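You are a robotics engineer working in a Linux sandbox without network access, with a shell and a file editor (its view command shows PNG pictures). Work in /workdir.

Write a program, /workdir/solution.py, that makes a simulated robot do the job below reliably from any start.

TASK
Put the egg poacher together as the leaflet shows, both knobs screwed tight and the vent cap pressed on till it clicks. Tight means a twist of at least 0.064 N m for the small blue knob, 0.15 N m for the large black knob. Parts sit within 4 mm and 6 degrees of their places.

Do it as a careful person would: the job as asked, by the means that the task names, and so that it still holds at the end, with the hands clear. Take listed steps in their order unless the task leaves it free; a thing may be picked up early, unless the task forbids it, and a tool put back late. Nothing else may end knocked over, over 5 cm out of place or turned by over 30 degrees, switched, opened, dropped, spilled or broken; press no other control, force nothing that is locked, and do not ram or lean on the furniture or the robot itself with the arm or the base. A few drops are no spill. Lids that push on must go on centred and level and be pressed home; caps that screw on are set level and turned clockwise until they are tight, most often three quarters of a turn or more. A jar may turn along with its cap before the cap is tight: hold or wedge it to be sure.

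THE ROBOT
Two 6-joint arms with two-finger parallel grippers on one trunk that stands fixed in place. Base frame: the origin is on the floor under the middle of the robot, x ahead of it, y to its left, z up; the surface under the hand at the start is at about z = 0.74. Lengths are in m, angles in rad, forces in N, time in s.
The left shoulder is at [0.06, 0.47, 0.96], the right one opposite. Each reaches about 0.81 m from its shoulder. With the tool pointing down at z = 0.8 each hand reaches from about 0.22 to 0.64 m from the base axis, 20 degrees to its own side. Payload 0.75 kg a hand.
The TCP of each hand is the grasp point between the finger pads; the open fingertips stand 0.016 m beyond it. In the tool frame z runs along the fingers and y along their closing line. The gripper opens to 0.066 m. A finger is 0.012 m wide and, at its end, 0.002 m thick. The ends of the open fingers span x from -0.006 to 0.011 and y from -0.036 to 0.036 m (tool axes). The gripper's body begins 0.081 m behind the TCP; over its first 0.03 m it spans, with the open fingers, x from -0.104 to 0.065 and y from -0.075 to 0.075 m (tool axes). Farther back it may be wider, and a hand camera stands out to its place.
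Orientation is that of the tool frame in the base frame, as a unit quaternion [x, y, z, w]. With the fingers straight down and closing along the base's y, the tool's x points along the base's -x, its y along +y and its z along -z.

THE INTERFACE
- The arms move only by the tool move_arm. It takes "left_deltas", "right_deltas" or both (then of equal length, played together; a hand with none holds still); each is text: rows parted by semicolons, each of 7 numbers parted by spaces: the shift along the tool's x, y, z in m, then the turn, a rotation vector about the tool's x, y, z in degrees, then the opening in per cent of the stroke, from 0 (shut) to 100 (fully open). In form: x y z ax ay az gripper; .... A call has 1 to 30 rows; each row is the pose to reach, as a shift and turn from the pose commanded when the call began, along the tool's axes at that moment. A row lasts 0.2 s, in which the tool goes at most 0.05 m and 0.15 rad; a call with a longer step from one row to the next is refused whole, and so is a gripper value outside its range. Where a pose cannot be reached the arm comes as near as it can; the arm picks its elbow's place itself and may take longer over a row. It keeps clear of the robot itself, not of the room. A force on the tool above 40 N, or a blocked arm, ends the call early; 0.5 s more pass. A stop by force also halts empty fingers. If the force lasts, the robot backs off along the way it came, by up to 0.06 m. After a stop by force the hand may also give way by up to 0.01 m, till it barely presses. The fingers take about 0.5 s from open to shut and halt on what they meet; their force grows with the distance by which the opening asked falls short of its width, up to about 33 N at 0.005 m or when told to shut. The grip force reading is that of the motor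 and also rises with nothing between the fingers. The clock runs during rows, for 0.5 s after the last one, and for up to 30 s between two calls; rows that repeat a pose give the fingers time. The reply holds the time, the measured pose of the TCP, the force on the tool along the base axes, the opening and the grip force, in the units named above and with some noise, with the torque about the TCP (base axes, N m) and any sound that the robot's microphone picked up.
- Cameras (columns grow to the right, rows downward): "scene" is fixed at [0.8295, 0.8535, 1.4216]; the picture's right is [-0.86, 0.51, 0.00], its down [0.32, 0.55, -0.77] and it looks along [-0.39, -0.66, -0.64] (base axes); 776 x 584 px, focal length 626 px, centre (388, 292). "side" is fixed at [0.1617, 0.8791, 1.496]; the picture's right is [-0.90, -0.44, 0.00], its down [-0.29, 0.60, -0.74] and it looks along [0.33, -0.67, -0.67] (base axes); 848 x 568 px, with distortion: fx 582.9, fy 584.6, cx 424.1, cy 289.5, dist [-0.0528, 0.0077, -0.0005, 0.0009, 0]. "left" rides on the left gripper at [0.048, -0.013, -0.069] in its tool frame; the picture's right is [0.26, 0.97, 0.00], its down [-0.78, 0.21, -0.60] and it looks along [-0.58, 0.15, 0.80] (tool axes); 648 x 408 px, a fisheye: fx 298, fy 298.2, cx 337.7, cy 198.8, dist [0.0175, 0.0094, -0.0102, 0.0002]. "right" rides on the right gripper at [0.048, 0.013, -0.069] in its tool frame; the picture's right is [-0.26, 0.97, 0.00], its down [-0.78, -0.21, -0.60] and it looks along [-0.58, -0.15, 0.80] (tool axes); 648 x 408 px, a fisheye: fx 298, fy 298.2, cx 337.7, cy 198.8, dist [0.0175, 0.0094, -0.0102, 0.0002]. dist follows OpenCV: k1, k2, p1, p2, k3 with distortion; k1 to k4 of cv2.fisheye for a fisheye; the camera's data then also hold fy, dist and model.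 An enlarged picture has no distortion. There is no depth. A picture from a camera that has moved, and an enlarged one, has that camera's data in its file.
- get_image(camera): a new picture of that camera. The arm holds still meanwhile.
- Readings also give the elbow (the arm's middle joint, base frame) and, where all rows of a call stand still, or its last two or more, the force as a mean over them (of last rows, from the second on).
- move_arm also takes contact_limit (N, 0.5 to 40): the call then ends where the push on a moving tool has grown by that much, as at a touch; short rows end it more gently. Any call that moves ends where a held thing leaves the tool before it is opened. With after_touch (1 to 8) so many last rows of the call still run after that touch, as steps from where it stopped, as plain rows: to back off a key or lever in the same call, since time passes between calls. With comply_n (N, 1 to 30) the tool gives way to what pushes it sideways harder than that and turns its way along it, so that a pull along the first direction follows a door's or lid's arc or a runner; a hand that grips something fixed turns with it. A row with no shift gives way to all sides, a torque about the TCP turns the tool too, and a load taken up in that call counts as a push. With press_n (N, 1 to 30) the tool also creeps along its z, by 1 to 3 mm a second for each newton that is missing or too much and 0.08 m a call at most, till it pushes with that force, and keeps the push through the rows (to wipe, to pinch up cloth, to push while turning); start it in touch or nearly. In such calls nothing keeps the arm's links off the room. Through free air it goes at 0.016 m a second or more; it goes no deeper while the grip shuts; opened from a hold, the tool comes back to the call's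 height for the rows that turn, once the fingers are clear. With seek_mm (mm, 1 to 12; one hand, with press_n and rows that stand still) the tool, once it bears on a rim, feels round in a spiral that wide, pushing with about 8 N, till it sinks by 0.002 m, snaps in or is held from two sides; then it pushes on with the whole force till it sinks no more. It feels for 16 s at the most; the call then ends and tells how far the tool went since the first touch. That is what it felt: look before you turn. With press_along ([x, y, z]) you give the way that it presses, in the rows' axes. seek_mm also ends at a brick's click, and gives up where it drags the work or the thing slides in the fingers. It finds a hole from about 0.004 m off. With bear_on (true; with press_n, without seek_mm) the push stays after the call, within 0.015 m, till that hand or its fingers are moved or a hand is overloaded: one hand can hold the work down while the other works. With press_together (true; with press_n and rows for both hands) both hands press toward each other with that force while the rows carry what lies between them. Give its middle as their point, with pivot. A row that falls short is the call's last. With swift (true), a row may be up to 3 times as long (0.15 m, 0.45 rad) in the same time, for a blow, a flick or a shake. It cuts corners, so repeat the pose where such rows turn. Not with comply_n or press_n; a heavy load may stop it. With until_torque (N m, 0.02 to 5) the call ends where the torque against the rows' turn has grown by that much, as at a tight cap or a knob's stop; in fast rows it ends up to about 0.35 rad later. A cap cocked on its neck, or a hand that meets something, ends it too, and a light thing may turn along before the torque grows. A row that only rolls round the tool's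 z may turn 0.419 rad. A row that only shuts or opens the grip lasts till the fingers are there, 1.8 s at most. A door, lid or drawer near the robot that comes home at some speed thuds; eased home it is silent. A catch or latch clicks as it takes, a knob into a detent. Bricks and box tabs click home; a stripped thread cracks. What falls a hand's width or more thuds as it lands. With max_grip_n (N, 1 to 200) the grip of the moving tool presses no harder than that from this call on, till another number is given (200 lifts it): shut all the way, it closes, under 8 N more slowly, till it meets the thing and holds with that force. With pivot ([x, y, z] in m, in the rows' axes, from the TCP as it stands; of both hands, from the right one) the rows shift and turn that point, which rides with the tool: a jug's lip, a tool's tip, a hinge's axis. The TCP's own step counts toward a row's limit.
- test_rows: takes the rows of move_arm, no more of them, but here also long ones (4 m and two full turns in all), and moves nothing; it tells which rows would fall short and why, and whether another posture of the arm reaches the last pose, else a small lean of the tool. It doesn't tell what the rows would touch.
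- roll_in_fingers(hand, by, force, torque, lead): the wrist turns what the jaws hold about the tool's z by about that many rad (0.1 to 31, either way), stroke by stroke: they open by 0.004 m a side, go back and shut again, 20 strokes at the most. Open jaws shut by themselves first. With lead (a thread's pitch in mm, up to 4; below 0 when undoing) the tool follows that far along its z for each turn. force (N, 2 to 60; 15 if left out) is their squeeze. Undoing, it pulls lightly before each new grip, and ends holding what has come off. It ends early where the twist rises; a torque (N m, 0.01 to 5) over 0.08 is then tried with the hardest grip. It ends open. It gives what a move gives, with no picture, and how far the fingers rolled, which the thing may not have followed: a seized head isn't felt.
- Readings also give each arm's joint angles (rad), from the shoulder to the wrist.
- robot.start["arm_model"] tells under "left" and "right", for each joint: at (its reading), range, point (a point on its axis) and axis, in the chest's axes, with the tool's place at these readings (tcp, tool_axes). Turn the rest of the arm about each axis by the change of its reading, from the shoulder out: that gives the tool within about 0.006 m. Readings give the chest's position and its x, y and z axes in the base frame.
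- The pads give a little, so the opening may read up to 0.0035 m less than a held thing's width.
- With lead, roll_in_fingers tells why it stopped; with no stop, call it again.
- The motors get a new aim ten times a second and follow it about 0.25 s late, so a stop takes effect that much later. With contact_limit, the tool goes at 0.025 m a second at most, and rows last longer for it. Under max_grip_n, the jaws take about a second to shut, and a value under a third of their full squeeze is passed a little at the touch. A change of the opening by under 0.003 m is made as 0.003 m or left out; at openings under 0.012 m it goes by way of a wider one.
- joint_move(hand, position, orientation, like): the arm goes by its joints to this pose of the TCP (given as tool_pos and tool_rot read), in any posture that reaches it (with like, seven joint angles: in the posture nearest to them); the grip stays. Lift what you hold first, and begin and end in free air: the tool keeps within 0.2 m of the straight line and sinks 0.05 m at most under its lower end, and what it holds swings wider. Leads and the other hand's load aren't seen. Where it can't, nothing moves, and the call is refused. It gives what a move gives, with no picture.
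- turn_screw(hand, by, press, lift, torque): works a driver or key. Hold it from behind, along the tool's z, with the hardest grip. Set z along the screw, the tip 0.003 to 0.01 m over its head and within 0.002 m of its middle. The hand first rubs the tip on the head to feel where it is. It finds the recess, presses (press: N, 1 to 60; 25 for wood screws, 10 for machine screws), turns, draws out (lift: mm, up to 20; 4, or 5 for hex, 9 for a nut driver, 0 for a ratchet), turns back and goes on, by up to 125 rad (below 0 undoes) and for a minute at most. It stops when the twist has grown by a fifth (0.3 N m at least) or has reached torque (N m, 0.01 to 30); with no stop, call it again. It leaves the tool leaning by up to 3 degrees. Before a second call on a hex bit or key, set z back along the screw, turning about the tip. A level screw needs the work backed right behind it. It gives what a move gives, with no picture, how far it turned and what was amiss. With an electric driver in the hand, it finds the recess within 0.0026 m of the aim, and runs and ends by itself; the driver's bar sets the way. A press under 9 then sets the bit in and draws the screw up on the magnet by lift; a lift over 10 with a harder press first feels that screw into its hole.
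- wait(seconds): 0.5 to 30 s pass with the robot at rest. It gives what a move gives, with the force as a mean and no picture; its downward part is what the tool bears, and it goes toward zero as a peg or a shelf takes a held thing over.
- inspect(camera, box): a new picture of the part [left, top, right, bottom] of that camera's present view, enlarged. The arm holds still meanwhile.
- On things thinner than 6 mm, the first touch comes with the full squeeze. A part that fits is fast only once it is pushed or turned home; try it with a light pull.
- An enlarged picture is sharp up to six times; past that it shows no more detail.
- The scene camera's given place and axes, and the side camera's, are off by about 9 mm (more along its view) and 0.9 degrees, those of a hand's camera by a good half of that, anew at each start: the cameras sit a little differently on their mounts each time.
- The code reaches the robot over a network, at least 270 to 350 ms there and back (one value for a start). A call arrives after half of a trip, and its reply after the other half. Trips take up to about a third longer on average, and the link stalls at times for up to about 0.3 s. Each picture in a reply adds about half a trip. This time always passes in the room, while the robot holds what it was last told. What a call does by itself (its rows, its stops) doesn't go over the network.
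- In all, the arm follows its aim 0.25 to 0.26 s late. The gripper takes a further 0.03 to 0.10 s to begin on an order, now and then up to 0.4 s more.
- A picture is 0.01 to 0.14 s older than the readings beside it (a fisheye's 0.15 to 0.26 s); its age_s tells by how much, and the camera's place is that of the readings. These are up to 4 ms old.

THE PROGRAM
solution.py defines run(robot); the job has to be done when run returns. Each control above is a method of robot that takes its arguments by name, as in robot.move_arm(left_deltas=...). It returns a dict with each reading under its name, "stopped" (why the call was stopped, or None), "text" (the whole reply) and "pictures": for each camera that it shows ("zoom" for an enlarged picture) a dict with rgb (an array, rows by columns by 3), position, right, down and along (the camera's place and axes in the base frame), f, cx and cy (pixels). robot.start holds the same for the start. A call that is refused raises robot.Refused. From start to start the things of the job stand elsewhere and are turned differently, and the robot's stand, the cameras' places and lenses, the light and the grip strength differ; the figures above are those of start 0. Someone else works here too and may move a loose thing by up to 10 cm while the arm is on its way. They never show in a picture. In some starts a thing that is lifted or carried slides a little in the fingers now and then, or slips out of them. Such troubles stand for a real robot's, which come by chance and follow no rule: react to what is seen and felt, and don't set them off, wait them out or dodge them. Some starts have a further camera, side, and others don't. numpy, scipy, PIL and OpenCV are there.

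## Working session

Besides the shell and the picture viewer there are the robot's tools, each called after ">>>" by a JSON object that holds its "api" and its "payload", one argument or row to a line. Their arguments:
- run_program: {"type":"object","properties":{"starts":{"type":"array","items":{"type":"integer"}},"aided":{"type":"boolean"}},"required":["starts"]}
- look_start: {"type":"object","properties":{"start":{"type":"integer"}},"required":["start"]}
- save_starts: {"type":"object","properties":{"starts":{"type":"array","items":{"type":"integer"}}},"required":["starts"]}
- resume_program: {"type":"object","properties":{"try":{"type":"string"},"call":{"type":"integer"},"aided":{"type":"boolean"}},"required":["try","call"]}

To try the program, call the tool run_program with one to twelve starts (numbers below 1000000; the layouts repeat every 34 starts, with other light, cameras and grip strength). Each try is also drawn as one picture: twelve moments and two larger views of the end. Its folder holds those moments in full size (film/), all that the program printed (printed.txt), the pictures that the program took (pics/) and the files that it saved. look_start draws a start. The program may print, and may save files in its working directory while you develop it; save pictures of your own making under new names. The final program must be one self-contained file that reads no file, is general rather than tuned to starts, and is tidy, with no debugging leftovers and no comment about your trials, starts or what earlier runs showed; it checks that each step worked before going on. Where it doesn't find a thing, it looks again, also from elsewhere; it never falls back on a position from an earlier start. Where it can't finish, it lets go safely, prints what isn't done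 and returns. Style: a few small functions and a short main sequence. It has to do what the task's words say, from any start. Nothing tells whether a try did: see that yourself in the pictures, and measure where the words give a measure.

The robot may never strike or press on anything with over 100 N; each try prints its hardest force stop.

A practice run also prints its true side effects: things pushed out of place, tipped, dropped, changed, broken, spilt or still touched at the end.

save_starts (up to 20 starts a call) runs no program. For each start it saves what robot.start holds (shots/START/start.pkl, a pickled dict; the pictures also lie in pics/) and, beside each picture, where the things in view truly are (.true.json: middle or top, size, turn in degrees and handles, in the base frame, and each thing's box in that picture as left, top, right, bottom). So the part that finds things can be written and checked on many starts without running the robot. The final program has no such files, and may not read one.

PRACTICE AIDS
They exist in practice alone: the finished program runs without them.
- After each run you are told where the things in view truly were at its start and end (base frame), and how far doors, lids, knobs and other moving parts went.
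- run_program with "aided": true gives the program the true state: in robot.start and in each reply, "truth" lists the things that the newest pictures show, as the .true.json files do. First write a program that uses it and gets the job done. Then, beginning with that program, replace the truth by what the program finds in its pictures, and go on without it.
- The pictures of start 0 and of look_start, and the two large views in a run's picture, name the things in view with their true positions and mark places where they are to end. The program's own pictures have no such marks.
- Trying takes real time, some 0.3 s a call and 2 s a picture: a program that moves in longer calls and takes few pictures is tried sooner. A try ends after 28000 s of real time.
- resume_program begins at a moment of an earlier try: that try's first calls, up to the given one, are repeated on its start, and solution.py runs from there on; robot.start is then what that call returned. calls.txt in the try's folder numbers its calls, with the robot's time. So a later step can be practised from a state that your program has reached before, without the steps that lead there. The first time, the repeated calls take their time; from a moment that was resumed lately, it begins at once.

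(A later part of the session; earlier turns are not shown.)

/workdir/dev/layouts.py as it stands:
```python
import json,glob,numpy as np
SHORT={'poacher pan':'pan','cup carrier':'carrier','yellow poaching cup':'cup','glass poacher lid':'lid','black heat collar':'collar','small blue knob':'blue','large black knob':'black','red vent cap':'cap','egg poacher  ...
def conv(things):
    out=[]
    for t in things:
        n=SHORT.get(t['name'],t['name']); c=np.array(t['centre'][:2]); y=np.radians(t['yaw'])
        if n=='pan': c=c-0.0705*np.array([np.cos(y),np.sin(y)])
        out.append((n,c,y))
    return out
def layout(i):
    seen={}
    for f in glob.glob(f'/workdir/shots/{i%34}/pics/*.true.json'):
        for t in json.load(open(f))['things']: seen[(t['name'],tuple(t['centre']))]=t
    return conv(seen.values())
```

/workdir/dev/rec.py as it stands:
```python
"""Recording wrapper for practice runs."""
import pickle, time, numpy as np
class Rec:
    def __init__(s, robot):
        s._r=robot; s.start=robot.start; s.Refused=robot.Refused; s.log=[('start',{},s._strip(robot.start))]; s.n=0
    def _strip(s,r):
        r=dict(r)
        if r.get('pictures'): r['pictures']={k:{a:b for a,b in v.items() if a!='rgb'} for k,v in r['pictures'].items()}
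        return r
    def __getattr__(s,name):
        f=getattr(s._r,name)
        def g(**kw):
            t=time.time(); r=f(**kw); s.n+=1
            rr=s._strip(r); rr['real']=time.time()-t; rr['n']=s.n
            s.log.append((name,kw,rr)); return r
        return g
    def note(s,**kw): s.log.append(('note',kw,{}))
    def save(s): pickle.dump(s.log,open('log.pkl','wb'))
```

```bash
cd /workdir; cat dev/harness.py dev/x12.py dev/x9.py; cat /tmp/l.sh
```

```text
# ---------------------------------------------------------------- dev harness
import sys, pickle, traceback, time
sys.path.insert(0, '/workdir/dev')
from rec import Rec
from layouts import conv, layout, SHORT as LONG
np.set_printoptions(precision=1, suppress=True, linewidth=200)
SHORT = dict(pan=PAN, carrier=CARRIER, lid=LID, cup=CUP, collar=COLLAR, blue=BLUE_KNOB, black=BLACK_KNOB, cap=CAP)
_look = Arm.look
def look_and_save(self):
    view = _look(self)
    n = self.robot.n
    cv2.imwrite(f'i{n:04d}.png', view.lens['rgb'][:, :, ::-1])
    self.robot.note(view=n, arm=self.name, q=view.q, opening=view.opening, error=self.error.copy(), spread=self.error_spread.copy(), mount=self.mount, white=self.white)
    return view
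Arm.look = look_and_save
def say(robot, *a): print(f'[{robot.n}]', *a, flush=True)
def dump(bench, name):
    arms = [{k: (v and bench.things.index(v) if k == 'load' else v) for k, v in a.__dict__.items() if k not in ('robot', 'reading')} for a in bench.arms]
    things = [{**t.__dict__, 'part': t.part.name} for t in bench.things]
    n = bench.left.robot.n
    pickle.dump(dict(arms=arms, things=things, busy=bench.busy and bench.busy.name, n=n, places=getattr(bench, 'places', None), room=getattr(bench, 'room', None), reserved=bench.reserved), open(f'state_{name}.pkl', 'wb'))
    log('checkpoint', name)
def restore(robot, name):
    import glob
    S = [(pickle.load(open(f, 'rb')), f) for f in sorted(glob.glob(f'/workdir/runs/*/state_{name}.pkl'), reverse=True)]
    s, f = min(S, key=lambda s: round(sum(abs(a['q'] - np.array(robot.start[a['name'] + '_joint angles'])[JOINTS]).sum() for a in s[0]['arms']), 3))
    print('restored', f, s['n']); bench = Bench.__new__(Bench); arms = []
    reply = robot.wait(seconds=0.5); robot.n = s['n'] + 1
    for d in s['arms']:
        a = Arm.__new__(Arm); a.__dict__.update(d); a.robot = robot; a.reading = reply; arms.append(a)
    bench.left, bench.right = bench.arms = tuple(arms); parts = {p.name: p for p in (*SHORT.values(), VENT)}
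    bench.things = [Thing(**{k: v for k, v in {**t, 'part': parts[t['part']]}.items() if k in Thing.__dataclass_fields__}) for t in s['things']]
    bench.busy = {a.name: a for a in arms}.get(s['busy']); bench.witness = None
    bench.places, bench.room, bench.reserved = s.get('places'), s.get('room'), s.get('reserved')
    for a in arms: a.load = None if a.load is None else bench.things[a.load]
    G.bench = bench
    return bench
def true_things(robot):
    t = robot.start['truth']; t = t['things'] if isinstance(t, dict) else t
    return [Thing(SHORT[n], upright(c, TABLE, y)) for n, c, y in conv(t) if n in SHORT]
def guarded(robot, main):
    G.robot = robot = Rec(robot)
    try: main(robot)
    except Exception: traceback.print_exc(file=sys.stdout)
    finally: robot.save()
def tr(robot, reply=None):
    """short truth from a fresh look"""
    t = (reply or robot.get_image(camera='scene')).get('truth'); t = t['things'] if isinstance(t, dict) else t
    return t
def brief(things, *names):
    return ' | '.join(f"{t['name'].split()[-1]} {np.array(t['centre']) * 1000} y{t['yaw']} t{t['tilt']}" for t in things if any(n in t['name'] for n in names))
def force(arm): return np.array(arm.reading.get(arm.name + '_mean force', arm.read('force')))
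class G: robot = None; bench = None; quiet = False
NAME = {v: k for k, v in SHORT.items()}
HALF = dict(pan=31, carrier=11.25, lid=31, cup=24.5, collar=4, blue=10.5, black=14.5, cap=8.5)
def truth_now():
    out = {}
    for _, _, r in G.robot.log[::-1][:60]:
        for t in r.get('truth') or []:
            if LONG.get(t['name']) in SHORT and (LONG[t['name']] not in out or out[LONG[t['name']]][0] is r): out.setdefault(LONG[t['name']], [r]).append(t)
    return {k: v[1:] for k, v in out.items()}
NAME[VENT] = 'vent'
def true_of(part, xy):
    if part is VENT:
        t = true_of(LID, xy); return t and (t[0] + 56 * heading(np.radians(t[1])), t[1], t[2])
    ts = truth_now().get(NAME[part])
    if not ts: return None
    t = min(ts, key=lambda t: norm(conv([t])[0][1] - xy)); n, c, y = conv([t])[0]
    return np.r_[c * 1000, t['centre'][2] * 1000 - 740 - HALF[n]], t['yaw'], t['tilt']
def vs_truth(part, pose):
    t = true_of(part, pose[:2, 3])
    if t is None: return ''
    o = f"err {(pose[:3, 3] - TABLE * UP) * 1000 - t[0]}"
    if part.period: o += ' yaw %.0f' % np.degrees(wrap(bearing(pose[:, 0]) - t[1] * DEG, part.period))
    return o + (f' TILT {t[2]}' if t[2] > 1 else '')
def vs_seat(part, xy):
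    base, radius, height, _ = SEATS[part]; t, b = true_of(part, xy), true_of(base, xy)
    if t is None or b is None: return ''
    turns = [b[1] + 45 + 90 * k for k in range(4)] if part is CUP else [b[1]]
    turn = min(turns, key=lambda a: norm(t[0] - b[0] - radius * heading(np.radians(a))))
    o = f"TRUE off seat {t[0] - b[0] - radius * heading(np.radians(turn)) - height * UP} tilt {t[2]}"
    return o + (' yaw %.0f' % np.degrees(wrap((t[1] - turn) * DEG, part.period)) if part.period else '')
def extra(arm):
    return ' '.join(l for l in arm.reading['text'].split('\n') if not l.startswith(('left_', 'right_', 'time_s', 'chest', 'truth', 'left joints', 'right joints', 'stops so')))[:330]
def log(*a):
    with open('log.txt', 'a') as f: print(f'[{G.robot.n}]', *a, file=f)
    if str(a[0]).startswith(('TROUBLE', 'GAVE', 'DONE', 'CRASH')): print(f'[{G.robot.n}]', *a, flush=True)
def wrapped(name, after, owner=None):
    f = getattr(owner, name) if owner else globals()[name]
    def g(*a, **k):
        r = f(*a, **k)
        try: after(r, *a, **k)
        except Exception: traceback.print_exc(file=sys.stdout)
        return r
    setattr(owner, name, g) if owner else globals().__setitem__(name, g)
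G.fits = []
def remember(r, *a, **k): G.fit = r; G.fits = G.fits[-5:] + [r]
wrapped('fit_edges', remember)
_update = Thing.update
def update(self, view, fit): G.used = fit; _update(self, view, fit)
Thing.update = update
_examine = examine
def examine(bench, thing, *a):
    G.robot.note(examine=bench.things.index(thing), things=[(t.part.name, t.pose.copy(), t.level, t.fitted) for t in bench.things]); return _examine(bench, thing, *a)
def after_sight(ok, bench, arm, thing, view, slack, least=0):
    f = G.used if ok else G.fit
    log(' sight', arm.name[0], thing.part.name, 'slack %.0f' % (slack * 1000), ok, 'm %.2f s %.2f' % (f.match, f.shown), vs_truth(thing.part, thing.pose), 'votes %.2f' % np.max(thing.votes) if thing.part.period else '')
wrapped('sight', after_sight)
_measure = measure_load
def measure_load(arm, view):
    before = arm.held; G.robot.note(load=arm.load.part.name, held=arm.held); G.fits = []; r = _measure(arm, view)
    if not G.fits: G.fits = [fit_part(view, LID, arm.tool @ arm.held, MM)]
    f = G.fits[0]
    log(' load', arm.name[0], arm.load.part.name, 'open %.1f' % (1000 * arm.read('opening')), 'm', '/'.join('%.2f' % f.match for f in G.fits), 's %.2f' % f.shown, 'change', twist_between(before, inverse(arm.tool) @ f.pose if arm.load.part is LID else arm.held) * [1000, 1000, 1000, 57, 57, 57], vs_truth(arm.load.part, arm.tool @ arm.held)); return r
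wrapped('pick', lambda arm, bench, thing, choose: log('PICKED', arm.name, thing.part.name, 'lean %.0f' % np.degrees(np.arccos(min(1, -arm.tool[2, 2])))))
def after_offer(seat, bench, arm):
    log('OFFERED', arm.load.part.name, 'believed', (arm.tool @ arm.held - seat)[:3, 3] * 1000, vs_seat(arm.load.part, seat[:2, 3])); G.seat = seat; G.part = arm.load.part
wrapped('offer', after_offer)
def state(arm):
    part = arm.load.part
    if G.seat is None or G.part is not part: return vs_truth(part, arm.tool @ arm.held)
    return f"bel {(arm.tool @ arm.held - G.seat)[:3, 3] * 1000} {vs_seat(part, G.seat[:2, 3])} F {force(arm).round()} op {1000 * arm.read('opening'):.1f}"
G.seat = None
wrapped('stir', lambda r, arm, m, w: log('  stir', w, state(arm)), Arm)
wrapped('bear', lambda r, arm, n: arm.load and log('  bear', n, state(arm)), Arm)
wrapped('descend', lambda r, arm, seat: log('  descended', state(arm)))
wrapped('release', lambda r, arm: arm.load and log('  released', state(arm)))
wrapped('set_aside', lambda r, bench, thing: log('SET ASIDE', thing.part.name, thing.xy * 1000, vs_truth(thing.part, thing.pose)))
wrapped('locate', lambda r, bench, thing, views, least: log('POSTURE', thing.part.name, r, 'level %.0f' % ((thing.level - TABLE) * 1000), 'tilt %.0f head %.0f' % (np.degrees(np.arccos(thing.pose[2, 2].clip(-1, 1))), np.degrees(bearing(thing.pose[:, 2]))), 'middle', apply(thing.pose, thing.part.height * MM / 2 * UP) * 1000, 'TRUE', [(np.array(t['centre']) * 1000, t['tilt']) for t in truth_now().get(NAME[thing.part], [])]))
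wrapped('note_fall', lambda r, bench, arm: log('FELL', arm.load.part.name, arm.load.pose[:3, 3] * 1000, vs_truth(arm.load.part, arm.load.pose)))
wrapped('drag_pan', lambda r, bench, pan: log('DRAGGED', pan.xy * 1000, vs_truth(PAN, pan.pose)))
def after_install(r, bench, thing):
    log('INSTALLED', thing.part.name, vs_seat(thing.part, thing.xy), 't %.0f' % bench.busy.reading['time_s']); G.seat = None; dump(bench, f'{NAME[thing.part]}{sum(t.fitted for t in bench.things)}')
wrapped('install', after_install)
_take = Arm.take_in
def take_in(self, reply):
    _take(self, reply)
    if G.robot and extra(self).strip() and not G.quiet: log('  !', extra(self)[:200])
Arm.take_in = take_in
def which(robot):
    pan = [x for x in conv(robot.start['truth']) if x[0] in ('pan', 'carrier', 'lid')]
    return min(range(34), key=lambda i: sum(norm(c - x[1]) for n, c, y in layout(i) for x in pan if x[0] == n))
def angles(arm, knob):
    k, b, p = (true_of(x, knob.xy) for x in (knob.part, SEATS[knob.part][0], PAN))
    return 'q6 %.0f lag %.0f Tz %.2f Fz %.0f op %.1f knob %.0f base %.0f pan %.0f z %.1f hand %s' % (np.degrees(arm.q @ arm.clockwise), 1000 * (arm.command - arm.q) @ arm.clockwise, arm.read('ft_torque')[2], force(arm)[2], 1000 * arm.read('opening'), k[1], b[1], p[1], k[0][2] - b[0][2] - SEATS[knob.part][2], (arm.tool[:3, 3] - TABLE * UP) * 1000 - k[0]) + (f' TILT {b[2]}' if b[2] > 1 else '')
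def after_glide(r, arm, change, rows, **o):
    if rows == 30:
        knob = arm.load or min((t for t in G.bench.things if t.part in TWISTS), key=lambda t: norm(t.pose[:3, 3] - arm.tool[:3, 3]))
        log('  turned %.0f' % np.degrees(change @ arm.clockwise), o, 'free' if r else 'STOP', angles(arm, knob))
wrapped('glide', after_glide, Arm)
def whole(bench):
    return ' ; '.join(f"{NAME[t.part]} {vs_seat(t.part, t.xy)[14:]}" for t in bench.stack if t.part not in (PAN, VENT)) + f" ; pan {true_of(PAN, WORK)[0][:2]}"
def after_square(r, bench, knob):
    log('FASTENED', whole(bench)); dump(bench, 'fastened_' + NAME[knob.part])
wrapped('fasten', after_square)
def after_skew(r, bench, knob):
    b, p = (true_of(x, knob.xy) for x in (SEATS[knob.part][0], PAN))
    log('SKEW believed %.1f true %.0f' % (np.degrees(r), np.degrees(wrap((b[1] - p[1]) * DEG, SEATS[knob.part][0].period))), 'pan', vs_truth(PAN, bench[PAN].pose), 'votes %.2f %.2f' % (np.max(bench[PAN].votes), np.max(bench[SEATS[knob.part][0]].votes)))
wrapped('skew', after_skew)
wrapped('start_thread', lambda r, bench, arm, seat: log('CAUGHT' if r else 'MISSED', off(arm, bench[SEATS[arm.load.part][0]].pose)[:2] * 1000, state(arm)))
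wrapped('lower', lambda r, bench, arm, seat: log('DOWN' if r else 'MISSED', state(arm)))
wrapped('sink', lambda r, arm, n: arm.load or log('  pressed', n, 'F', force(arm).round(), vs_seat(CAP, arm.tool[:2, 3]), 'tip', (apply(arm.tool, np.array([3.5, 0, 15.8]) * MM) - G.bench[CAP].pose[:3, 3]) * 1000))
wrapped('press_home', lambda r, bench, cap: log('PRESSED', vs_seat(CAP, cap.xy)))
wrapped('screw_tight', lambda r, bench, knob: (log('TIGHT', angles(bench.busy, knob)), dump(bench, 'tight_' + NAME[knob.part])))
wrapped('survey', lambda r, bench: (dump(bench, 'survey'), [log('  ', t.part.name, vs_truth(t.part, t.pose)) for t in bench.things]))
wrapped('bring_pan', lambda r, bench, pan: dump(bench, 'dragged'))
_init = Bench.__init__
def bench_init(self, robot): _init(self, robot); G.bench = self
Bench.__init__ = bench_init
def print(*a, **k):
    import builtins; builtins.print(*a, **k)
    if 'file' not in k and 'flush' not in k and G.robot:
        tb = traceback.extract_tb(sys.exc_info()[2]); log('SAID', *a, '@', '>'.join(f.name for f in tb if f.name != 'g'))
_on_stud = on_stud
def on_stud(bench, arm):
    seen, real = [], globals()['off']
    def spy(a, pose):
        r = real(a, pose); part = a.load.part
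        t, b, p = (true_of(x, pose[:2, 3]) for x in (part, SEATS[part][0], PAN))
        seen.append((r[:2] * 1000, t and b and t[0] - b[0] - SEATS[part][2] * UP, p and p[0][:2], a.tool[:2, 3] * 1000)); return r
    globals()['off'] = spy
    try: ok = _on_stud(bench, arm)
    finally: globals()['off'] = real
    log('ONSTUD', ok, *(f'bel {s[0]} true {s[1]} pan {s[2]} hand {s[3]} |' for s in seen))
    if not ok and all(s[1] is not None and norm(s[1][:2]) < 1.2 and s[1][2] < 7 for s in seen):
        log('OVERRIDE'); return True
    return ok
_run = run
def drop(arm):
    arm.send([arm.command] * 3, min(STROKE, float(arm.read('opening')) + 0.014)); arm.grip(0)
_offer = offer
def offer(bench, arm):
    part = arm.load.part
    if G.plan.get(part):
        far = G.plan[part].pop(0) * MM; seat = seat_of_load(bench, arm)
        way = bearing(arm.load.xy - seat[:2, 3]) if far > 0.03 else G.rng.uniform(0, 7)
        carry(bench, arm, lifted(frame(seat[:3, 3] + far * heading(way), seat[:3, :3]), SEATS[part][3] * MM + 0.025))
        drop(arm); log('DROPPED', part.name, far * 1000, 't %.0f' % arm.reading['time_s']); raise Failure('it was dropped on purpose')
    return _offer(bench, arm)
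def drops(**k): return {SHORT[n]: [v] for n, v in k.items()}
PLANS = {3: drops(carrier=6, cap=2), 7: drops(carrier=110, collar=4), 9: drops(lid=5, black=2), 12: drops(lid=130, cap=4), 15: drops(lid=10, collar=10),
         17: drops(black=5, cap=1), 20: drops(collar=2, black=10), 22: drops(lid=60, blue=2), 26: drops(cap=8), 27: drops(collar=20, blue=5), 30: drops(black=1, carrier=12), 31: drops(cap=3, lid=3)}
def main(robot):
    i = which(robot); G.rng = np.random.default_rng(i); G.plan = PLANS.get(i, {})
    _run(robot); log('END', 't %.0f' % G.bench.left.reading['time_s'], whole(G.bench))
_recover = recover
def recover(bench, thing):
    if max(a.reading['time_s'] for a in bench.arms) > 1900: raise Failure('time is up')
    _recover(bench, thing); log('RECOVERED', thing.part.name, 'level %.0f' % (1000 * (thing.level - TABLE)), vs_truth(thing.part, thing.pose))
def run(robot): guarded(robot, main)
_run = run
def main(robot):
    _run(robot)
    if robot.start.get('truth'): log('END', 't %.0f' % G.bench.left.reading['time_s'], whole(G.bench))
def run(robot): guarded(robot, main)
# l.sh run from to [width] [exclude]
sed 's/  */ /g; s/\[ /[/g' /workdir/runs/$1/log.txt | awk -F'[][]' -v a=$2 -v b=$3 '$2>=a && $2<=b' | grep -v "checkpoint\|${5:-XXXX}" | cut -c1-${4:-165}
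```

```bash
cd /workdir; grep -n "DROPPED" runs/026_start241/log.txt; n=$(grep "DROPPED" runs/026_start241/log.txt | head -1 | sed 's/^\[\([0-9]*\)\].*/\1/'); bash /tmp/l.sh 026_start241 $n $((n+75)) 220
```

```text
46:[105] DROPPED carrier 6.0 t 213
[105] DROPPED carrier 6.0 t 213
[105] SAID Trying again, as it was dropped on purpose. @ persist>assemble>install>set_in>offer
[105] FELL carrier [325. 34.2 786. ] err [-0. 3.2 0.3] yaw -1
[106] bear 2 err [1.3 2.8 44.3] yaw -0
[107] released err [1.3 3.3 44.3] yaw -0
[114] POSTURE carrier True level 73 tilt 0 head 0 middle [318.1 34.9 823.8] TRUE [(array([325., 31., 797.]), 0)]
[114] sight l carrier slack 3 True m 0.46 s 0.94 err [-7.6 7.8 28.3] yaw -1 votes 0.67
[114] sight l carrier slack 3 True m 0.47 s 0.91 err [-9.2 1.7 28.2] yaw 1 votes 1.27
[114] sight l carrier slack 3 True m 0.43 s 0.94 err [-1.6 8.2 27.7] yaw 1 votes 1.81
[114] RECOVERED carrier level 73 err [-1.6 8.2 27.7] yaw 1
[116] sight l pan slack 6 True m 0.83 s 0.90 err [-4.1 4.6 -0.5] yaw -0 votes 2.86
[118] sight l pan slack 6 True m 0.93 s 0.81 err [-4. 3.8 -0.3] yaw -0 votes 3.32
[120] sight l carrier slack 6 True m 0.45 s 0.75 err [-6.1 5.7 27.6] yaw 1 votes 2.42
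[122] sight l carrier slack 5 True m 0.38 s 0.65 err [-5.9 4.9 21.6] yaw 1 votes 2.76
[124] sight l carrier slack 2 True m 0.36 s 0.55 err [-5.8 5.2 20. ] yaw 1 votes 2.98
[129] SAID Trying again, as the carrier is not in the hand. @ persist>assemble>install>fetch>pick>close_on>check_grip
[129] FELL carrier [320.6 36.9 786. ] err [-4.4 5.9 0.3] yaw 0
[130] bear 2 err [-4.2 6. 20.4] yaw 0
[131] released err [-4.3 6.3 20. ] yaw 0
[138] POSTURE carrier True level 72 tilt 0 head 0 middle [317.2 35.1 823.3] TRUE [(array([325., 31., 797.]), 0)]
[138] sight l carrier slack 3 True m 0.44 s 0.96 err [-8. 8.2 28.1] yaw -0 votes 0.63
[138] sight l carrier slack 3 True m 0.47 s 0.91 err [-9.3 2.7 28.1] yaw 0 votes 1.27
[138] sight l carrier slack 3 True m 0.43 s 0.96 err [-2.9 8.5 27.7] yaw 1 votes 1.81
[138] RECOVERED carrier level 72 err [-2.9 8.5 27.7] yaw 1
[140] sight l pan slack 6 True m 0.85 s 0.85 err [-4.2 5.6 -0.4] yaw -0 votes 3.78
[142] sight l pan slack 6 True m 0.93 s 0.85 err [-4.1 4.4 -0.6] yaw -0 votes 4.24
[144] sight l carrier slack 6 True m 0.43 s 0.75 err [-6.3 6. 27.4] yaw 1 votes 2.39
[146] sight l carrier slack 5 True m 0.38 s 0.64 err [-6.1 5.6 21. ] yaw 0 votes 2.76
[149] sight l carrier slack 2 True m 0.39 s 0.53 err [-3.5 6.1 19.8] yaw 2 votes 2.93
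[152] SAID Trying again, as the carrier is not in the hand. @ persist>assemble>install>fetch>pick>close_on>check_grip
[152] FELL carrier [321.7 37. 786. ] err [-3.3 6. 0.3] yaw 2
[153] bear 2 err [-3.9 5.7 18.8] yaw 2
[154] released err [-4. 6. 18.4] yaw 2
[161] POSTURE carrier True level 72 tilt 0 head 0 middle [316.8 35.7 822.8] TRUE [(array([325., 31., 797.]), 0)]
[161] sight l carrier slack 3 True m 0.45 s 0.94 err [-7.8 8.1 28.1] yaw -1 votes 0.63
[161] sight l carrier slack 3 True m 0.47 s 0.90 err [-9.2 3.2 27.8] yaw 1 votes 1.24
[161] sight l carrier slack 3 True m 0.41 s 0.96 err [-2.9 8.9 27.3] yaw 1 votes 1.76
[161] RECOVERED carrier level 72 err [-2.9 8.9 27.3] yaw 1
[163] sight l pan slack 6 True m 0.83 s 0.85 err [-4.1 6.9 -0.3] yaw -0 votes 4.70
[165] sight l pan slack 6 True m 0.92 s 0.82 err [-4.3 5.1 -0.8] yaw -0 votes 5.16
[167] sight l carrier slack 6 True m 0.43 s 0.75 err [-6.2 6.3 27.3] yaw 1 votes 2.37
[169] sight l carrier slack 5 True m 0.40 s 0.66 err [-6.1 5.6 21.2] yaw 1 votes 2.71
[172] sight l carrier slack 2 True m 0.37 s 0.53 err [-4.4 6.9 19.8] yaw 3 votes 2.87
[177] SAID Trying again, as the carrier is not in the hand. @ persist>assemble>install>fetch>pick>close_on>check_grip
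[177] FELL carrier [320. 38.5 786. ] err [-5. 7.5 0.3] yaw 3
[178] bear 2 err [-4.7 6.8 20.1] yaw 3
[179] released err [-4.5 7.2 19.8] yaw 3
```

```bash
cd /workdir; n=$(grep "DROPPED" runs/026_start250/log.txt | head -1 | sed 's/^\[\([0-9]*\)\].*/\1/'); bash /tmp/l.sh 026_start250 $n $((n+60)) 220
```

```text
[336] DROPPED lid 130.0 t 703
[336] SAID Trying again, as it was dropped on purpose. @ persist>assemble>install>set_in>offer
[336] FELL lid [406.8 -76.5 740. ] err [-12.2 25.5 -54. ] yaw 1 TILT 7
[337] bear 2 err [-12.1 25.4 32.6] yaw 1 TILT 7
[338] released err [-12.2 25.3 32.4] yaw 1 TILT 7
[345] POSTURE lid False level 0 tilt 0 head 0 middle [406.8 -76.5 771. ] TRUE [(array([419., -102., 825.]), 7)]
[381] POSTURE lid False level 0 tilt 0 head 0 middle [406.8 -76.5 771. ] TRUE [(array([419., -102., 825.]), 7)]
[388] POSTURE lid False level 0 tilt 0 head 0 middle [319.4 16.8 771. ] TRUE [(array([419., -102., 825.]), 7)]
[388] SAID Trying again, as the lid is nowhere in sight. @ persist>recover>recover>search
[396] POSTURE lid False level 0 tilt 0 head 0 middle [406.8 -76.5 771. ] TRUE [(array([419., -102., 825.]), 7)]
```

```bash
cd /workdir; n=$(grep "DROPPED black" runs/026_start247/log.txt | head -1 | sed 's/^\[\([0-9]*\)\].*/\1/'); bash /tmp/l.sh 026_start247 $n $((n+260)) 200 "bear\|released" | head -70
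```

```text
[519] DROPPED black knob 2.0 t 1031
[519] SAID Trying again, as it was dropped on purpose. @ persist>assemble>install>set_in>offer
[519] FELL black knob [318.1 28.6 850. ] err [-270.9 -132.4 108.5] TILT 63
[525] sight l black knob slack 130 False m 0.20 s 1.00 err [-269.9 -131.4 108.5] TILT 62 
[527] sight l black knob slack 130 False m 0.07 s 1.00 err [-269.9 -131.4 108.5] TILT 62 
[529] sight l black knob slack 130 False m 0.16 s 1.00 err [-269.9 -131.4 108.5] TILT 62 
[529] POSTURE black knob False level 110 tilt 0 head 0 middle [318.1 28.6 864.5] TRUE [(array([588., 160., 756.]), 62)]
[561] sight l black knob slack 130 True m 0.30 s 1.00 err [-3.9 6.4 -1.6] TILT 62 
[563] sight l black knob slack 130 False m 0.21 s 1.00 err [-3.9 6.4 -1.6] TILT 62 
[565] sight l black knob slack 130 True m 0.30 s 1.00 err [-4.2 7.7 -1.8] TILT 62 
[565] POSTURE black knob True level 0 tilt 180 head -38 middle [585.6 163.4 754.9] TRUE [(array([588., 160., 756.]), 62)]
[565] sight l black knob slack 3 True m 0.38 s 1.00 err [-0.5 6.2 28.1] TILT 62 
[565] sight l black knob slack 3 False m 0.15 s 1.00 err [-0.5 6.2 28.1] TILT 62 
[565] sight l black knob slack 3 True m 0.51 s 1.00 err [-2.5 3.5 28.1] TILT 62 
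[567] sight l black knob slack 6 False m 0.19 s 1.00 err [-2.5 3.5 28.1] TILT 62 
[567] SAID Trying again, as the black knob is not as it was. @ persist>recover>recover>set_aside>pick>must_see
[570] sight l black knob slack 130 True m 0.31 s 1.00 err [-3.7 6.3 -1.7] TILT 62 
[572] sight l black knob slack 130 False m 0.23 s 1.00 err [-3.7 6.3 -1.7] TILT 62 
[574] sight l black knob slack 130 True m 0.29 s 1.00 err [-4. 7.8 -1.8] TILT 62 
[574] POSTURE black knob False level 0 tilt 0 head 0 middle [584. 167.8 754.2] TRUE [(array([588., 160., 756.]), 62)]
[608] sight l black knob slack 130 True m 0.27 s 1.00 err [-4.3 6.4 -1.6] TILT 62 
[610] sight l black knob slack 130 True m 0.26 s 1.00 err [-3.7 3.1 -1.4] TILT 62 
[612] sight l black knob slack 130 True m 0.29 s 1.00 err [-4.1 7.7 -1.8] TILT 62 
[612] POSTURE black knob True level 0 tilt 180 head -21 middle [585.6 163.5 755.1] TRUE [(array([588., 160., 756.]), 62)]
[612] sight l black knob slack 3 True m 0.36 s 1.00 err [-0.8 6.1 28.4] TILT 62 
[612] sight l black knob slack 3 True m 0.24 s 1.00 err [-0.3 5.9 28.4] TILT 62 
[612] sight l black knob slack 3 True m 0.45 s 1.00 err [-2.4 3.6 28.3] TILT 62 
[614] sight l black knob slack 6 True m 0.20 s 1.00 err [-0.6 6. 28.5] TILT 62 
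[616] sight l black knob slack 5 False m 0.11 s 1.00 err [-0.6 6. 28.5] TILT 62 
[616] SAID Trying again, as the black knob is not as it was. @ persist>recover>recover>set_aside>pick>must_see
[619] sight l black knob slack 130 True m 0.31 s 1.00 err [-3.9 6.3 -1.5] TILT 62 
[621] sight l black knob slack 130 False m 0.24 s 1.00 err [-3.9 6.3 -1.5] TILT 62 
[623] sight l black knob slack 130 True m 0.30 s 1.00 err [-4.2 7.9 -1.8] TILT 62 
[623] POSTURE black knob False level 0 tilt 0 head 0 middle [583.8 167.9 754.2] TRUE [(array([588., 160., 756.]), 62)]
[655] sight l black knob slack 130 True m 0.28 s 1.00 err [-4. 6.2 -1.5] TILT 62 
[657] sight l black knob slack 130 False m 0.23 s 1.00 err [-4. 6.2 -1.5] TILT 62 
[659] sight l black knob slack 130 True m 0.30 s 1.00 err [-4.3 8. -1.9] TILT 62 
[659] POSTURE black knob True level 0 tilt 180 head -30 middle [585.5 163.8 755.2] TRUE [(array([588., 160., 756.]), 62)]
[659] sight l black knob slack 3 True m 0.38 s 1.00 err [-0.6 6. 28.5] TILT 62 
[659] sight l black knob slack 3 False m 0.18 s 1.00 err [-0.6 6. 28.5] TILT 62 
[659] sight l black knob slack 3 True m 0.46 s 1.00 err [-2.7 4. 28.6] TILT 62 
[661] sight l black knob slack 6 True m 0.21 s 1.00 err [-0.4 6.6 28.4] TILT 62 
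[663] sight l black knob slack 5 True m 0.21 s 1.00 err [-1.1 7.9 29. ] TILT 62 
[665] sight l black knob slack 2 True m 0.21 s 1.00 err [-0.9 7.9 29.1] TILT 62 
[670] load l black knob open 36.3 m 0.17/0.21/0.26/0.25 s 0.81 change [0. 0. 0. 0. 0. 0.] err [1. 7.4 30.1] TILT 63
[670] PICKED left black knob lean 37
[673] load l black knob open 35.3 m 0.21/0.26/0.27/0.37 s 0.71 change [0. 0. 0. 0. 0. 0.] err [-10.9 -7. 10.5] TILT 102
[677] descended err [-10.7 -6.8 10.7] TILT 101
[680] SET ASIDE black knob [497.3 143.2] err [-13.7 -24.8 -1.5] TILT 62
[682] sight l black knob slack 130 False m 0.18 s 0.54 err [-13.7 -24.8 -1.5] TILT 62 
[684] sight l black knob slack 130 False m 0.19 s 1.00 err [-13.7 -24.8 -1.5] TILT 62 
[686] sight l black knob slack 130 False m 0.05 s 1.00 err [-13.7 -24.8 -1.5] TILT 62 
[686] POSTURE black knob False level 0 tilt 0 head 0 middle [497.3 143.2 754.5] TRUE [(array([511., 168., 756.]), 62)]
[718] sight l black knob slack 130 False m 0.06 s 1.00 err [-4.9 -4.4 -1.5] TILT 62 
[720] sight l black knob slack 130 False m 0.16 s 1.00 err [-4.9 -4.4 -1.5] TILT 62 
[722] sight l black knob slack 130 False m 0.00 s 0.88 err [-4.9 -4.4 -1.5] TILT 62 
[722] POSTURE black knob False level 0 tilt 0 head 0 middle [506.1 163.6 754.5] TRUE [(array([511., 168., 756.]), 62)]
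[727] sight r black knob slack 130 False m 0.03 s 1.00 err [24.8 -254.8 -1.5] TILT 62 
[729] sight r black knob slack 130 False m 0.04 s 1.00 err [24.8 -254.8 -1.5] TILT 62 
[731] sight r black knob slack 130 False m 0.05 s 1.00 err [24.8 -254.8 -1.5] TILT 62 
[731] POSTURE black knob False level 0 tilt 0 head 0 middle [535.8 -86.8 754.5] TRUE [(array([511., 168., 756.]), 62)]
[734] sight l black knob slack 130 False m 0.04 s 1.00 err [-13.7 -24.8 -1.5] TILT 62 
[736] sight l black knob slack 130 False m 0.18 s 1.00 err [-13.7 -24.8 -1.5] TILT 62 
[738] sight l black knob slack 130 False m 0.10 s 1.00 err [-13.7 -24.8 -1.5] TILT 62 
[738] POSTURE black knob False level 0 tilt 0 head 0 middle [497.3 143.2 754.5] TRUE [(array([511., 168., 756.]), 62)]
[740] sight l black knob slack 130 False m 0.05 s 1.00 err [-192.6 -141.3 -1.5] TILT 62 
[742] sight l black knob slack 130 False m 0.21 s 1.00 err [-192.6 -141.3 -1.5] TILT 62 
[744] sight l black knob slack 130 False m 0.18 s 1.00 err [-192.6 -141.3 -1.5] TILT 62 
[744] POSTURE black knob False level 0 tilt 0 head 0 middle [318.4 26.7 754.5] TRUE [(array([511., 168., 756.]), 62)]
[744] SAID Trying again, as the black knob is nowhere in sight. @ persist>recover>recover>search
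```

```bash
cd /workdir; n=$(grep "DROPPED black" runs/026_start268/log.txt | head -1 | sed 's/^\[\([0-9]*\)\].*/\1/'); bash /tmp/l.sh 026_start268 $n $((n+330)) 200 "bear\|released\|sight" | head -50
```

```text
[538] DROPPED black knob 1.0 t 980
[538] SAID Trying again, as it was dropped on purpose. @ persist>assemble>install>set_in>offer
[538] FELL black knob [314.5 21.5 850. ] err [9.5 -2.5 -6.5]
[548] POSTURE black knob False level 110 tilt 0 head 0 middle [268.6 58.1 864.4] TRUE [(array([305., 24., 871.]), 0)]
[584] POSTURE black knob False level 110 tilt 0 head 0 middle [301.2 -16.8 864.6] TRUE [(array([305., 24., 871.]), 0)]
[590] POSTURE black knob False level 0 tilt 0 head 0 middle [317.5 22.9 754.5] TRUE [(array([305., 24., 871.]), 0)]
[597] POSTURE black knob False level 110 tilt 0 head 0 middle [267.8 58.4 864.1] TRUE [(array([305., 24., 871.]), 0)]
[633] POSTURE black knob False level 0 tilt 0 head 0 middle [740.8 84.7 754.5] TRUE [(array([305., 24., 871.]), 0)]
[639] POSTURE black knob False level 110 tilt 0 head 0 middle [301.2 -17.2 864.5] TRUE [(array([305., 24., 871.]), 0)]
[645] POSTURE black knob False level 0 tilt 0 head 0 middle [317.5 22.9 754.5] TRUE [(array([305., 24., 871.]), 0)]
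[652] POSTURE black knob False level 110 tilt 0 head 0 middle [301.4 -16.9 864.6] TRUE [(array([305., 24., 871.]), 0)]
[688] POSTURE black knob False level 0 tilt 0 head 0 middle [816.4 108.7 754.5] TRUE [(array([305., 24., 871.]), 0)]
[694] POSTURE black knob False level 110 tilt 0 head 0 middle [268. 58.1 864.2] TRUE [(array([305., 24., 871.]), 0)]
[702] POSTURE black knob False level 0 tilt 0 head 0 middle [317.5 22.9 754.5] TRUE [(array([305., 24., 871.]), 0)]
[709] POSTURE black knob False level 110 tilt 0 head 0 middle [268. 58.8 864.2] TRUE [(array([305., 24., 871.]), 0)]
[745] POSTURE black knob False level 0 tilt 0 head 0 middle [814.6 108.6 754.5] TRUE [(array([305., 24., 871.]), 0)]
[751] POSTURE black knob True level 40 tilt 85 head 58 middle [421.5 -49. 797.4] TRUE [(array([305., 24., 871.]), 0)]
[751] SAID Trying again, as no grip reaches the black knob. @ persist>recover>recover>set_aside>pick
[759] POSTURE black knob False level 40 tilt 0 head 0 middle [414. -61.4 794.8] TRUE [(array([305., 24., 871.]), 0)]
[795] POSTURE black knob False level 40 tilt 0 head 0 middle [414. -61.4 794.8] TRUE [(array([305., 24., 871.]), 0)]
[802] POSTURE black knob True level 117 tilt 0 head 0 middle [308.8 27.7 871. ] TRUE [(array([305., 24., 871.]), 0)]
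[802] RECOVERED black knob level 117 err [4.1 3.9 0.3]
[818] load l black knob open 34.6 m 0.29/0.29/0.33/0.35 s 0.73 change [0. 0. 0. 0. 0. 0.] err [3.8 3.1 -0.2]
[818] PICKED left black knob lean 0
[821] load l black knob open 34.6 m 0.39/0.39/0.42/0.44 s 0.73 change [0.2 0.1 0.1 -0. 0. -0. ] err [1. 3.8 -0.6]
[824] load l black knob open 34.6 m 0.38/0.38/0.38/0.27 s 0.73 change [0.2 -0.1 0.2 0. -0. 0. ] err [1.5 3.9 -1.3]
[828] OFFERED black knob believed [-0.9 0.8 11.5] TRUE off seat [-2. 1. 11.5] tilt 1
[830] descended bel [0.8 -0.6 6.3] TRUE off seat [0. 0. 6.5] tilt 0 F [6. -10. 0.] op 34.6
[832] stir 0.0035 bel [1.5 -1.5 6. ] TRUE off seat [0. -1. 6.5] tilt 0 F [-2. 4. 5.] op 34.6
[835] turned 317 {'until_torque': 0.1} free q6 163 lag 13 Tz 0.03 Fz 12 op 34.6 knob -158 base -34 pan -33 z 5.5 hand [3. 4.4 29.8]
[838] load l black knob open 34.6 m 0.22/0.22/0.23/0.27 s 0.73 change [0. 0. 0. 0. 0. 0.] err [2. 3.1 -1.3]
[840] load l black knob open 34.6 m 0.20/0.20/0.24/0.24 s 0.73 change [0. 0. 0. 0. 0. 0.] err [1. 2.3 -1.5]
[841] ONSTUD True bel [0.1 0.6] true [0. 0. 5.5] pan [306.9 23.4] hand [307. 25.4] | bel [0.1 0.6] true [1. 0. 5.5] pan [306.9 23.4] hand [308. 25.7] |
[841] CAUGHT [2. 2.3] bel [2.3 -1.3 4.6] TRUE off seat [0. 0. 5.5] tilt 0 F [-5. 10. 1.] op 34.6
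[844] INSTALLED black knob TRUE off seat [0. 0. 5.5] tilt 0 t 1612
[851] turned 271 {'until_torque': 0.07} free q6 163 lag 13 Tz -0.02 Fz 18 op 34.6 knob -69 base -34 pan -33 z 4.5 hand [3.8 4.5 24.9]
[858] turned 271 {'until_torque': 0.07} free q6 162 lag 16 Tz 0.01 Fz 20 op 34.2 knob 21 base -34 pan -33 z 4.5 hand [3.8 4.3 23.5]
[865] turned 271 {'until_torque': 0.07} free q6 163 lag 15 Tz -0.02 Fz 20 op 34.2 knob 111 base -34 pan -33 z 3.5 hand [3.7 4.3 23.9]
```

```bash
cd /workdir; cat /tmp/big.py /tmp/big4.py; cat dev/ed.py; cat dev/build.sh; cat dev/smoke.py
```

```text
import sys; sys.path.insert(0,'/workdir/dev')
import core; from tv import *; from episodes import truths,B,N,LONG
ALL={**PARTS,'vent':VENT}
def episodes(run,parts=LARGE):
    L=pickle.load(open(run+'/log.pkl','rb'))
    for i,(name,k,r) in enumerate(L):
        if name=='note' and 'examine' in k and ALL[k['things'][k['examine']][0]] in parts:
            ns=[x['view'] for nm,x,_ in L[i:i+60] if nm=='note' and 'view' in x][:3]
            if len(ns)==3: yield k,ns
def make(run,k,ns):
    things=[Thing(ALL[n],p,l,fitted=f) for n,p,l,f in k['things']]
    return B(things),things[k['examine']],[v for _,a,v in views(run,only=ns)]
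if __name__=='__main__':
    ims=[]
    for s in sys.argv[1:]:
        run=f'runs/025_start{s}'; k,ns=next(episodes(run)); b,t,vs=make(run,k,ns)
        for n,v in zip(ns,vs):
            im=canvas(v,mask=False); cv2.putText(im,f'{s} {n}',(5,20),0,.7,(0,0,255),2); ims.append(cv2.resize(im,None,fx=.8,fy=.8,interpolation=cv2.INTER_AREA))
    grid(ims,3)
import sys; sys.path.insert(0,'/tmp')
from big import *
from episodes import report
for s in sys.argv[1:]:
    run=f'runs/025_start{s}'
    for k,ns in list(episodes(run))[:2]:
        b,t,vs=make(run,k,ns); report(f'{s} {ns}',b,t,vs,truths(vs))
        if t.askew:
            class A:
                def note(*a): pass
            for v in vs:
                f=fit_part(v,t.part,t.pose,3*MM,False); print('     m %.2f s %.2f'%(f.match,f.shown),end='')
            print()
def sub(f,a,b,n=1):
    f='/workdir/'+f; s=open(f).read(); assert s.count(a)>=1,(f,a[:80]); assert n==0 or s.count(a)==1,('many',f,a[:80]); open(f,'w').write(s.replace(a,b))
def between(f,start,end,new):
    """replace from start (inclusive) to end (exclusive)"""
    f='/workdir/'+f; s=open(f).read(); assert s.count(start)==1,(f,start,s.count(start)); i=s.index(start); j=len(s) if end is None else s.index(end,i+1); open(f,'w').write(s[:i]+new+s[j:])
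#!/bin/bash
# build.sh [tail files...] -> dev/core.py (library only) and solution.py (library + tails)
cd /workdir; cat src/[a-f]_*.py > dev/core.py
if [ $# -gt 0 ]; then cat dev/core.py "$@" > solution.py; fi
"""Run solution.py on a kinematic fake robot with the vision run for real a few times but its results faked."""
import sys,os,pickle,collections,time; sys.path.insert(0,'/workdir/dev')
import numpy as np, types
from layouts import layout
S=types.ModuleType('S'); sys.modules['S']=S; exec(compile(open('/workdir/solution.py').read(),'solution.py','exec'),S.__dict__)
os.makedirs('/tmp/smoke',exist_ok=True); os.chdir('/tmp/smoke'); open('log.txt','w').close()
i=int(sys.argv[1]); start=pickle.load(open(f'/workdir/shots/{i}/start.pkl','rb'))
import glob; L=pickle.load(open(sorted(glob.glob(f'/workdir/runs/018_start{i}/log.pkl'))[0],'rb')); start['truth']=L[0][2]['truth']
P=dict(pan=S.PAN,carrier=S.CARRIER,lid=S.LID,cup=S.CUP,collar=S.COLLAR,blue=S.BLUE_KNOB,black=S.BLACK_KNOB,cap=S.CAP)
B=[]; _init=S.Bench.__init__
def init(s,r): _init(s,r); B.append(s)
S.Bench.__init__=init
class Robot:
    class Refused(Exception): pass
    def __init__(s): s.start=start; s.now={k:v for k,v in start.items() if k!='pictures'}; s.turns=0; s.bears=0; s.t=0
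    def move_arm(s,**k):
        h='left' if 'left_deltas' in k else 'right'; a=getattr(B[0],h); rows=np.array([r.split() for r in k[h+'_deltas'].split(';')],float); assert len(rows)<=30 and (rows[:,6]>=0).all() and (rows[:,6]<=100.001).all()
        d=np.diff(np.vstack([np.zeros(7),rows]),axis=0); m=3 if k.get('swift') else 1; assert S.norm(d[:,:3]).max()<.05*m
        q=a.q; half=a.play(a.wanted[-1])/2
        for c in a.wanted: c=2*c-a.holding(c)+a.sag+.003; q=c-np.clip(c-q,-half,half)
        if getattr(a,'stiff',0): q=np.r_[a.q[:5],q[5]]
        J=np.zeros(7); J[S.JOINTS]=q; w=rows[-1,6]/100*S.STROKE
        if w==0: w=0 if len(rows)==1 and getattr(s,'dropped',0) else S.GRIPS[a.load.part][1]*1e-3 if a.load else .036
        s.dropped=len(rows)==3 and rows[0,6]>0 and not rows[:,:6].any()
        s.t+=.2*len(rows)+.85; stop=None
        if 'until_torque' in k: s.turns+=1; stop='torque' if s.turns%10 in(9,0) else None
        s.now.update({h+'_joint angles':J,h+'_tool_pos':a.chain(q)[0][:3,3],h+'_opening':w,'stopped':stop,'text':'','heard':'snap' if a.stiff>22 else '','time_s':s.t}); return dict(s.now)
    def get_image(s,camera):
        a=getattr(B[0],camera); c=a.chain(a.q)[0]@a.stated_mount; p=dict(start['pictures'][camera]); p.update(position=c[:3,3],right=c[:3,0],down=c[:3,1],along=c[:3,2])
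        return {'pictures':{camera:p},'truth':start['truth']}
    def wait(s,seconds): return dict(s.now)
_send=S.Arm.send
def send(a,commands,*x,**k): a.wanted=np.array(commands); return _send(a,commands,*x,**k)
S.Arm.send=send; _bear=S.Arm.bear
def bear(a,n): a.stiff=n; return _bear(a,n)
S.Arm.bear=bear; S.Arm.stiff=0; _fo=S.Arm.follow
def follow(a,*x,**k): a.stiff=0; return _fo(a,*x,**k)
S.Arm.follow=follow
count=collections.Counter()
def fake(name,result,key=lambda *a,**k:0,times=1):
    real=getattr(S,name)
    def f(*a,**k):
        tag=(name,sys._getframe(1).f_code.co_name,key(*a,**k)); count[tag]+=1
        if count[tag]<=times: real(*a,**k)
        r=result(*a,**k)
        if name=='fit_edges' and hasattr(S,'remember'): S.remember(r)
        return r
    setattr(S,name,f)
true=lambda:[S.Thing(P[n],S.upright(c,S.TABLE,y)) for n,c,y in layout(i) if n in P]
mk=lambda pose:S.Fit(pose.copy(),np.eye(6)*1e-6,1,.8,.2)
fake('fit_edges',lambda v,m,g,*a,**k:mk(g),times=4)
fake('find',lambda v,part,box=S.AREA,height=S.TABLE,*a,**k:[mk(t.pose) for t in (B[0].things or true()) if t.part is part and (t.xy>box[0]).all() and (t.xy<box[1]).all()],lambda v,part,*a,**k:part.name)
fake('yaw_votes',lambda *a:np.zeros(len(S.YAWS)),lambda v,part,o:part.name)
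fake('identify',lambda *a:true())
g=np.stack(np.meshgrid(*(np.arange(*s,.01) for s in S.AREA.T),indexing='ij'),-1).reshape(-1,2)
fake('map_table',lambda *a:(g,np.minimum(g[:,0]-.195,.72-g[:,0])))
fake('candidates',lambda v,part,box,h:[box.mean(0)]); fake('filling',lambda *a:1); R=np.random.default_rng(0); fake('end_vote',lambda v,part,pose:R.uniform(-1,1)+(3 if pose[2,2]>.9 and R.random()<.2 else 0))
if len(sys.argv)>2: S.which=lambda r:int(sys.argv[2])
S.cv2=types.SimpleNamespace(**{**{k:getattr(S.cv2,k) for k in dir(S.cv2)},'imwrite':lambda *a:0})
t=time.time(); r=Robot(); S.run(r); print('smoke ended, robot time %.0f, cpu %.0f'%(r.t,time.time()-t))
```

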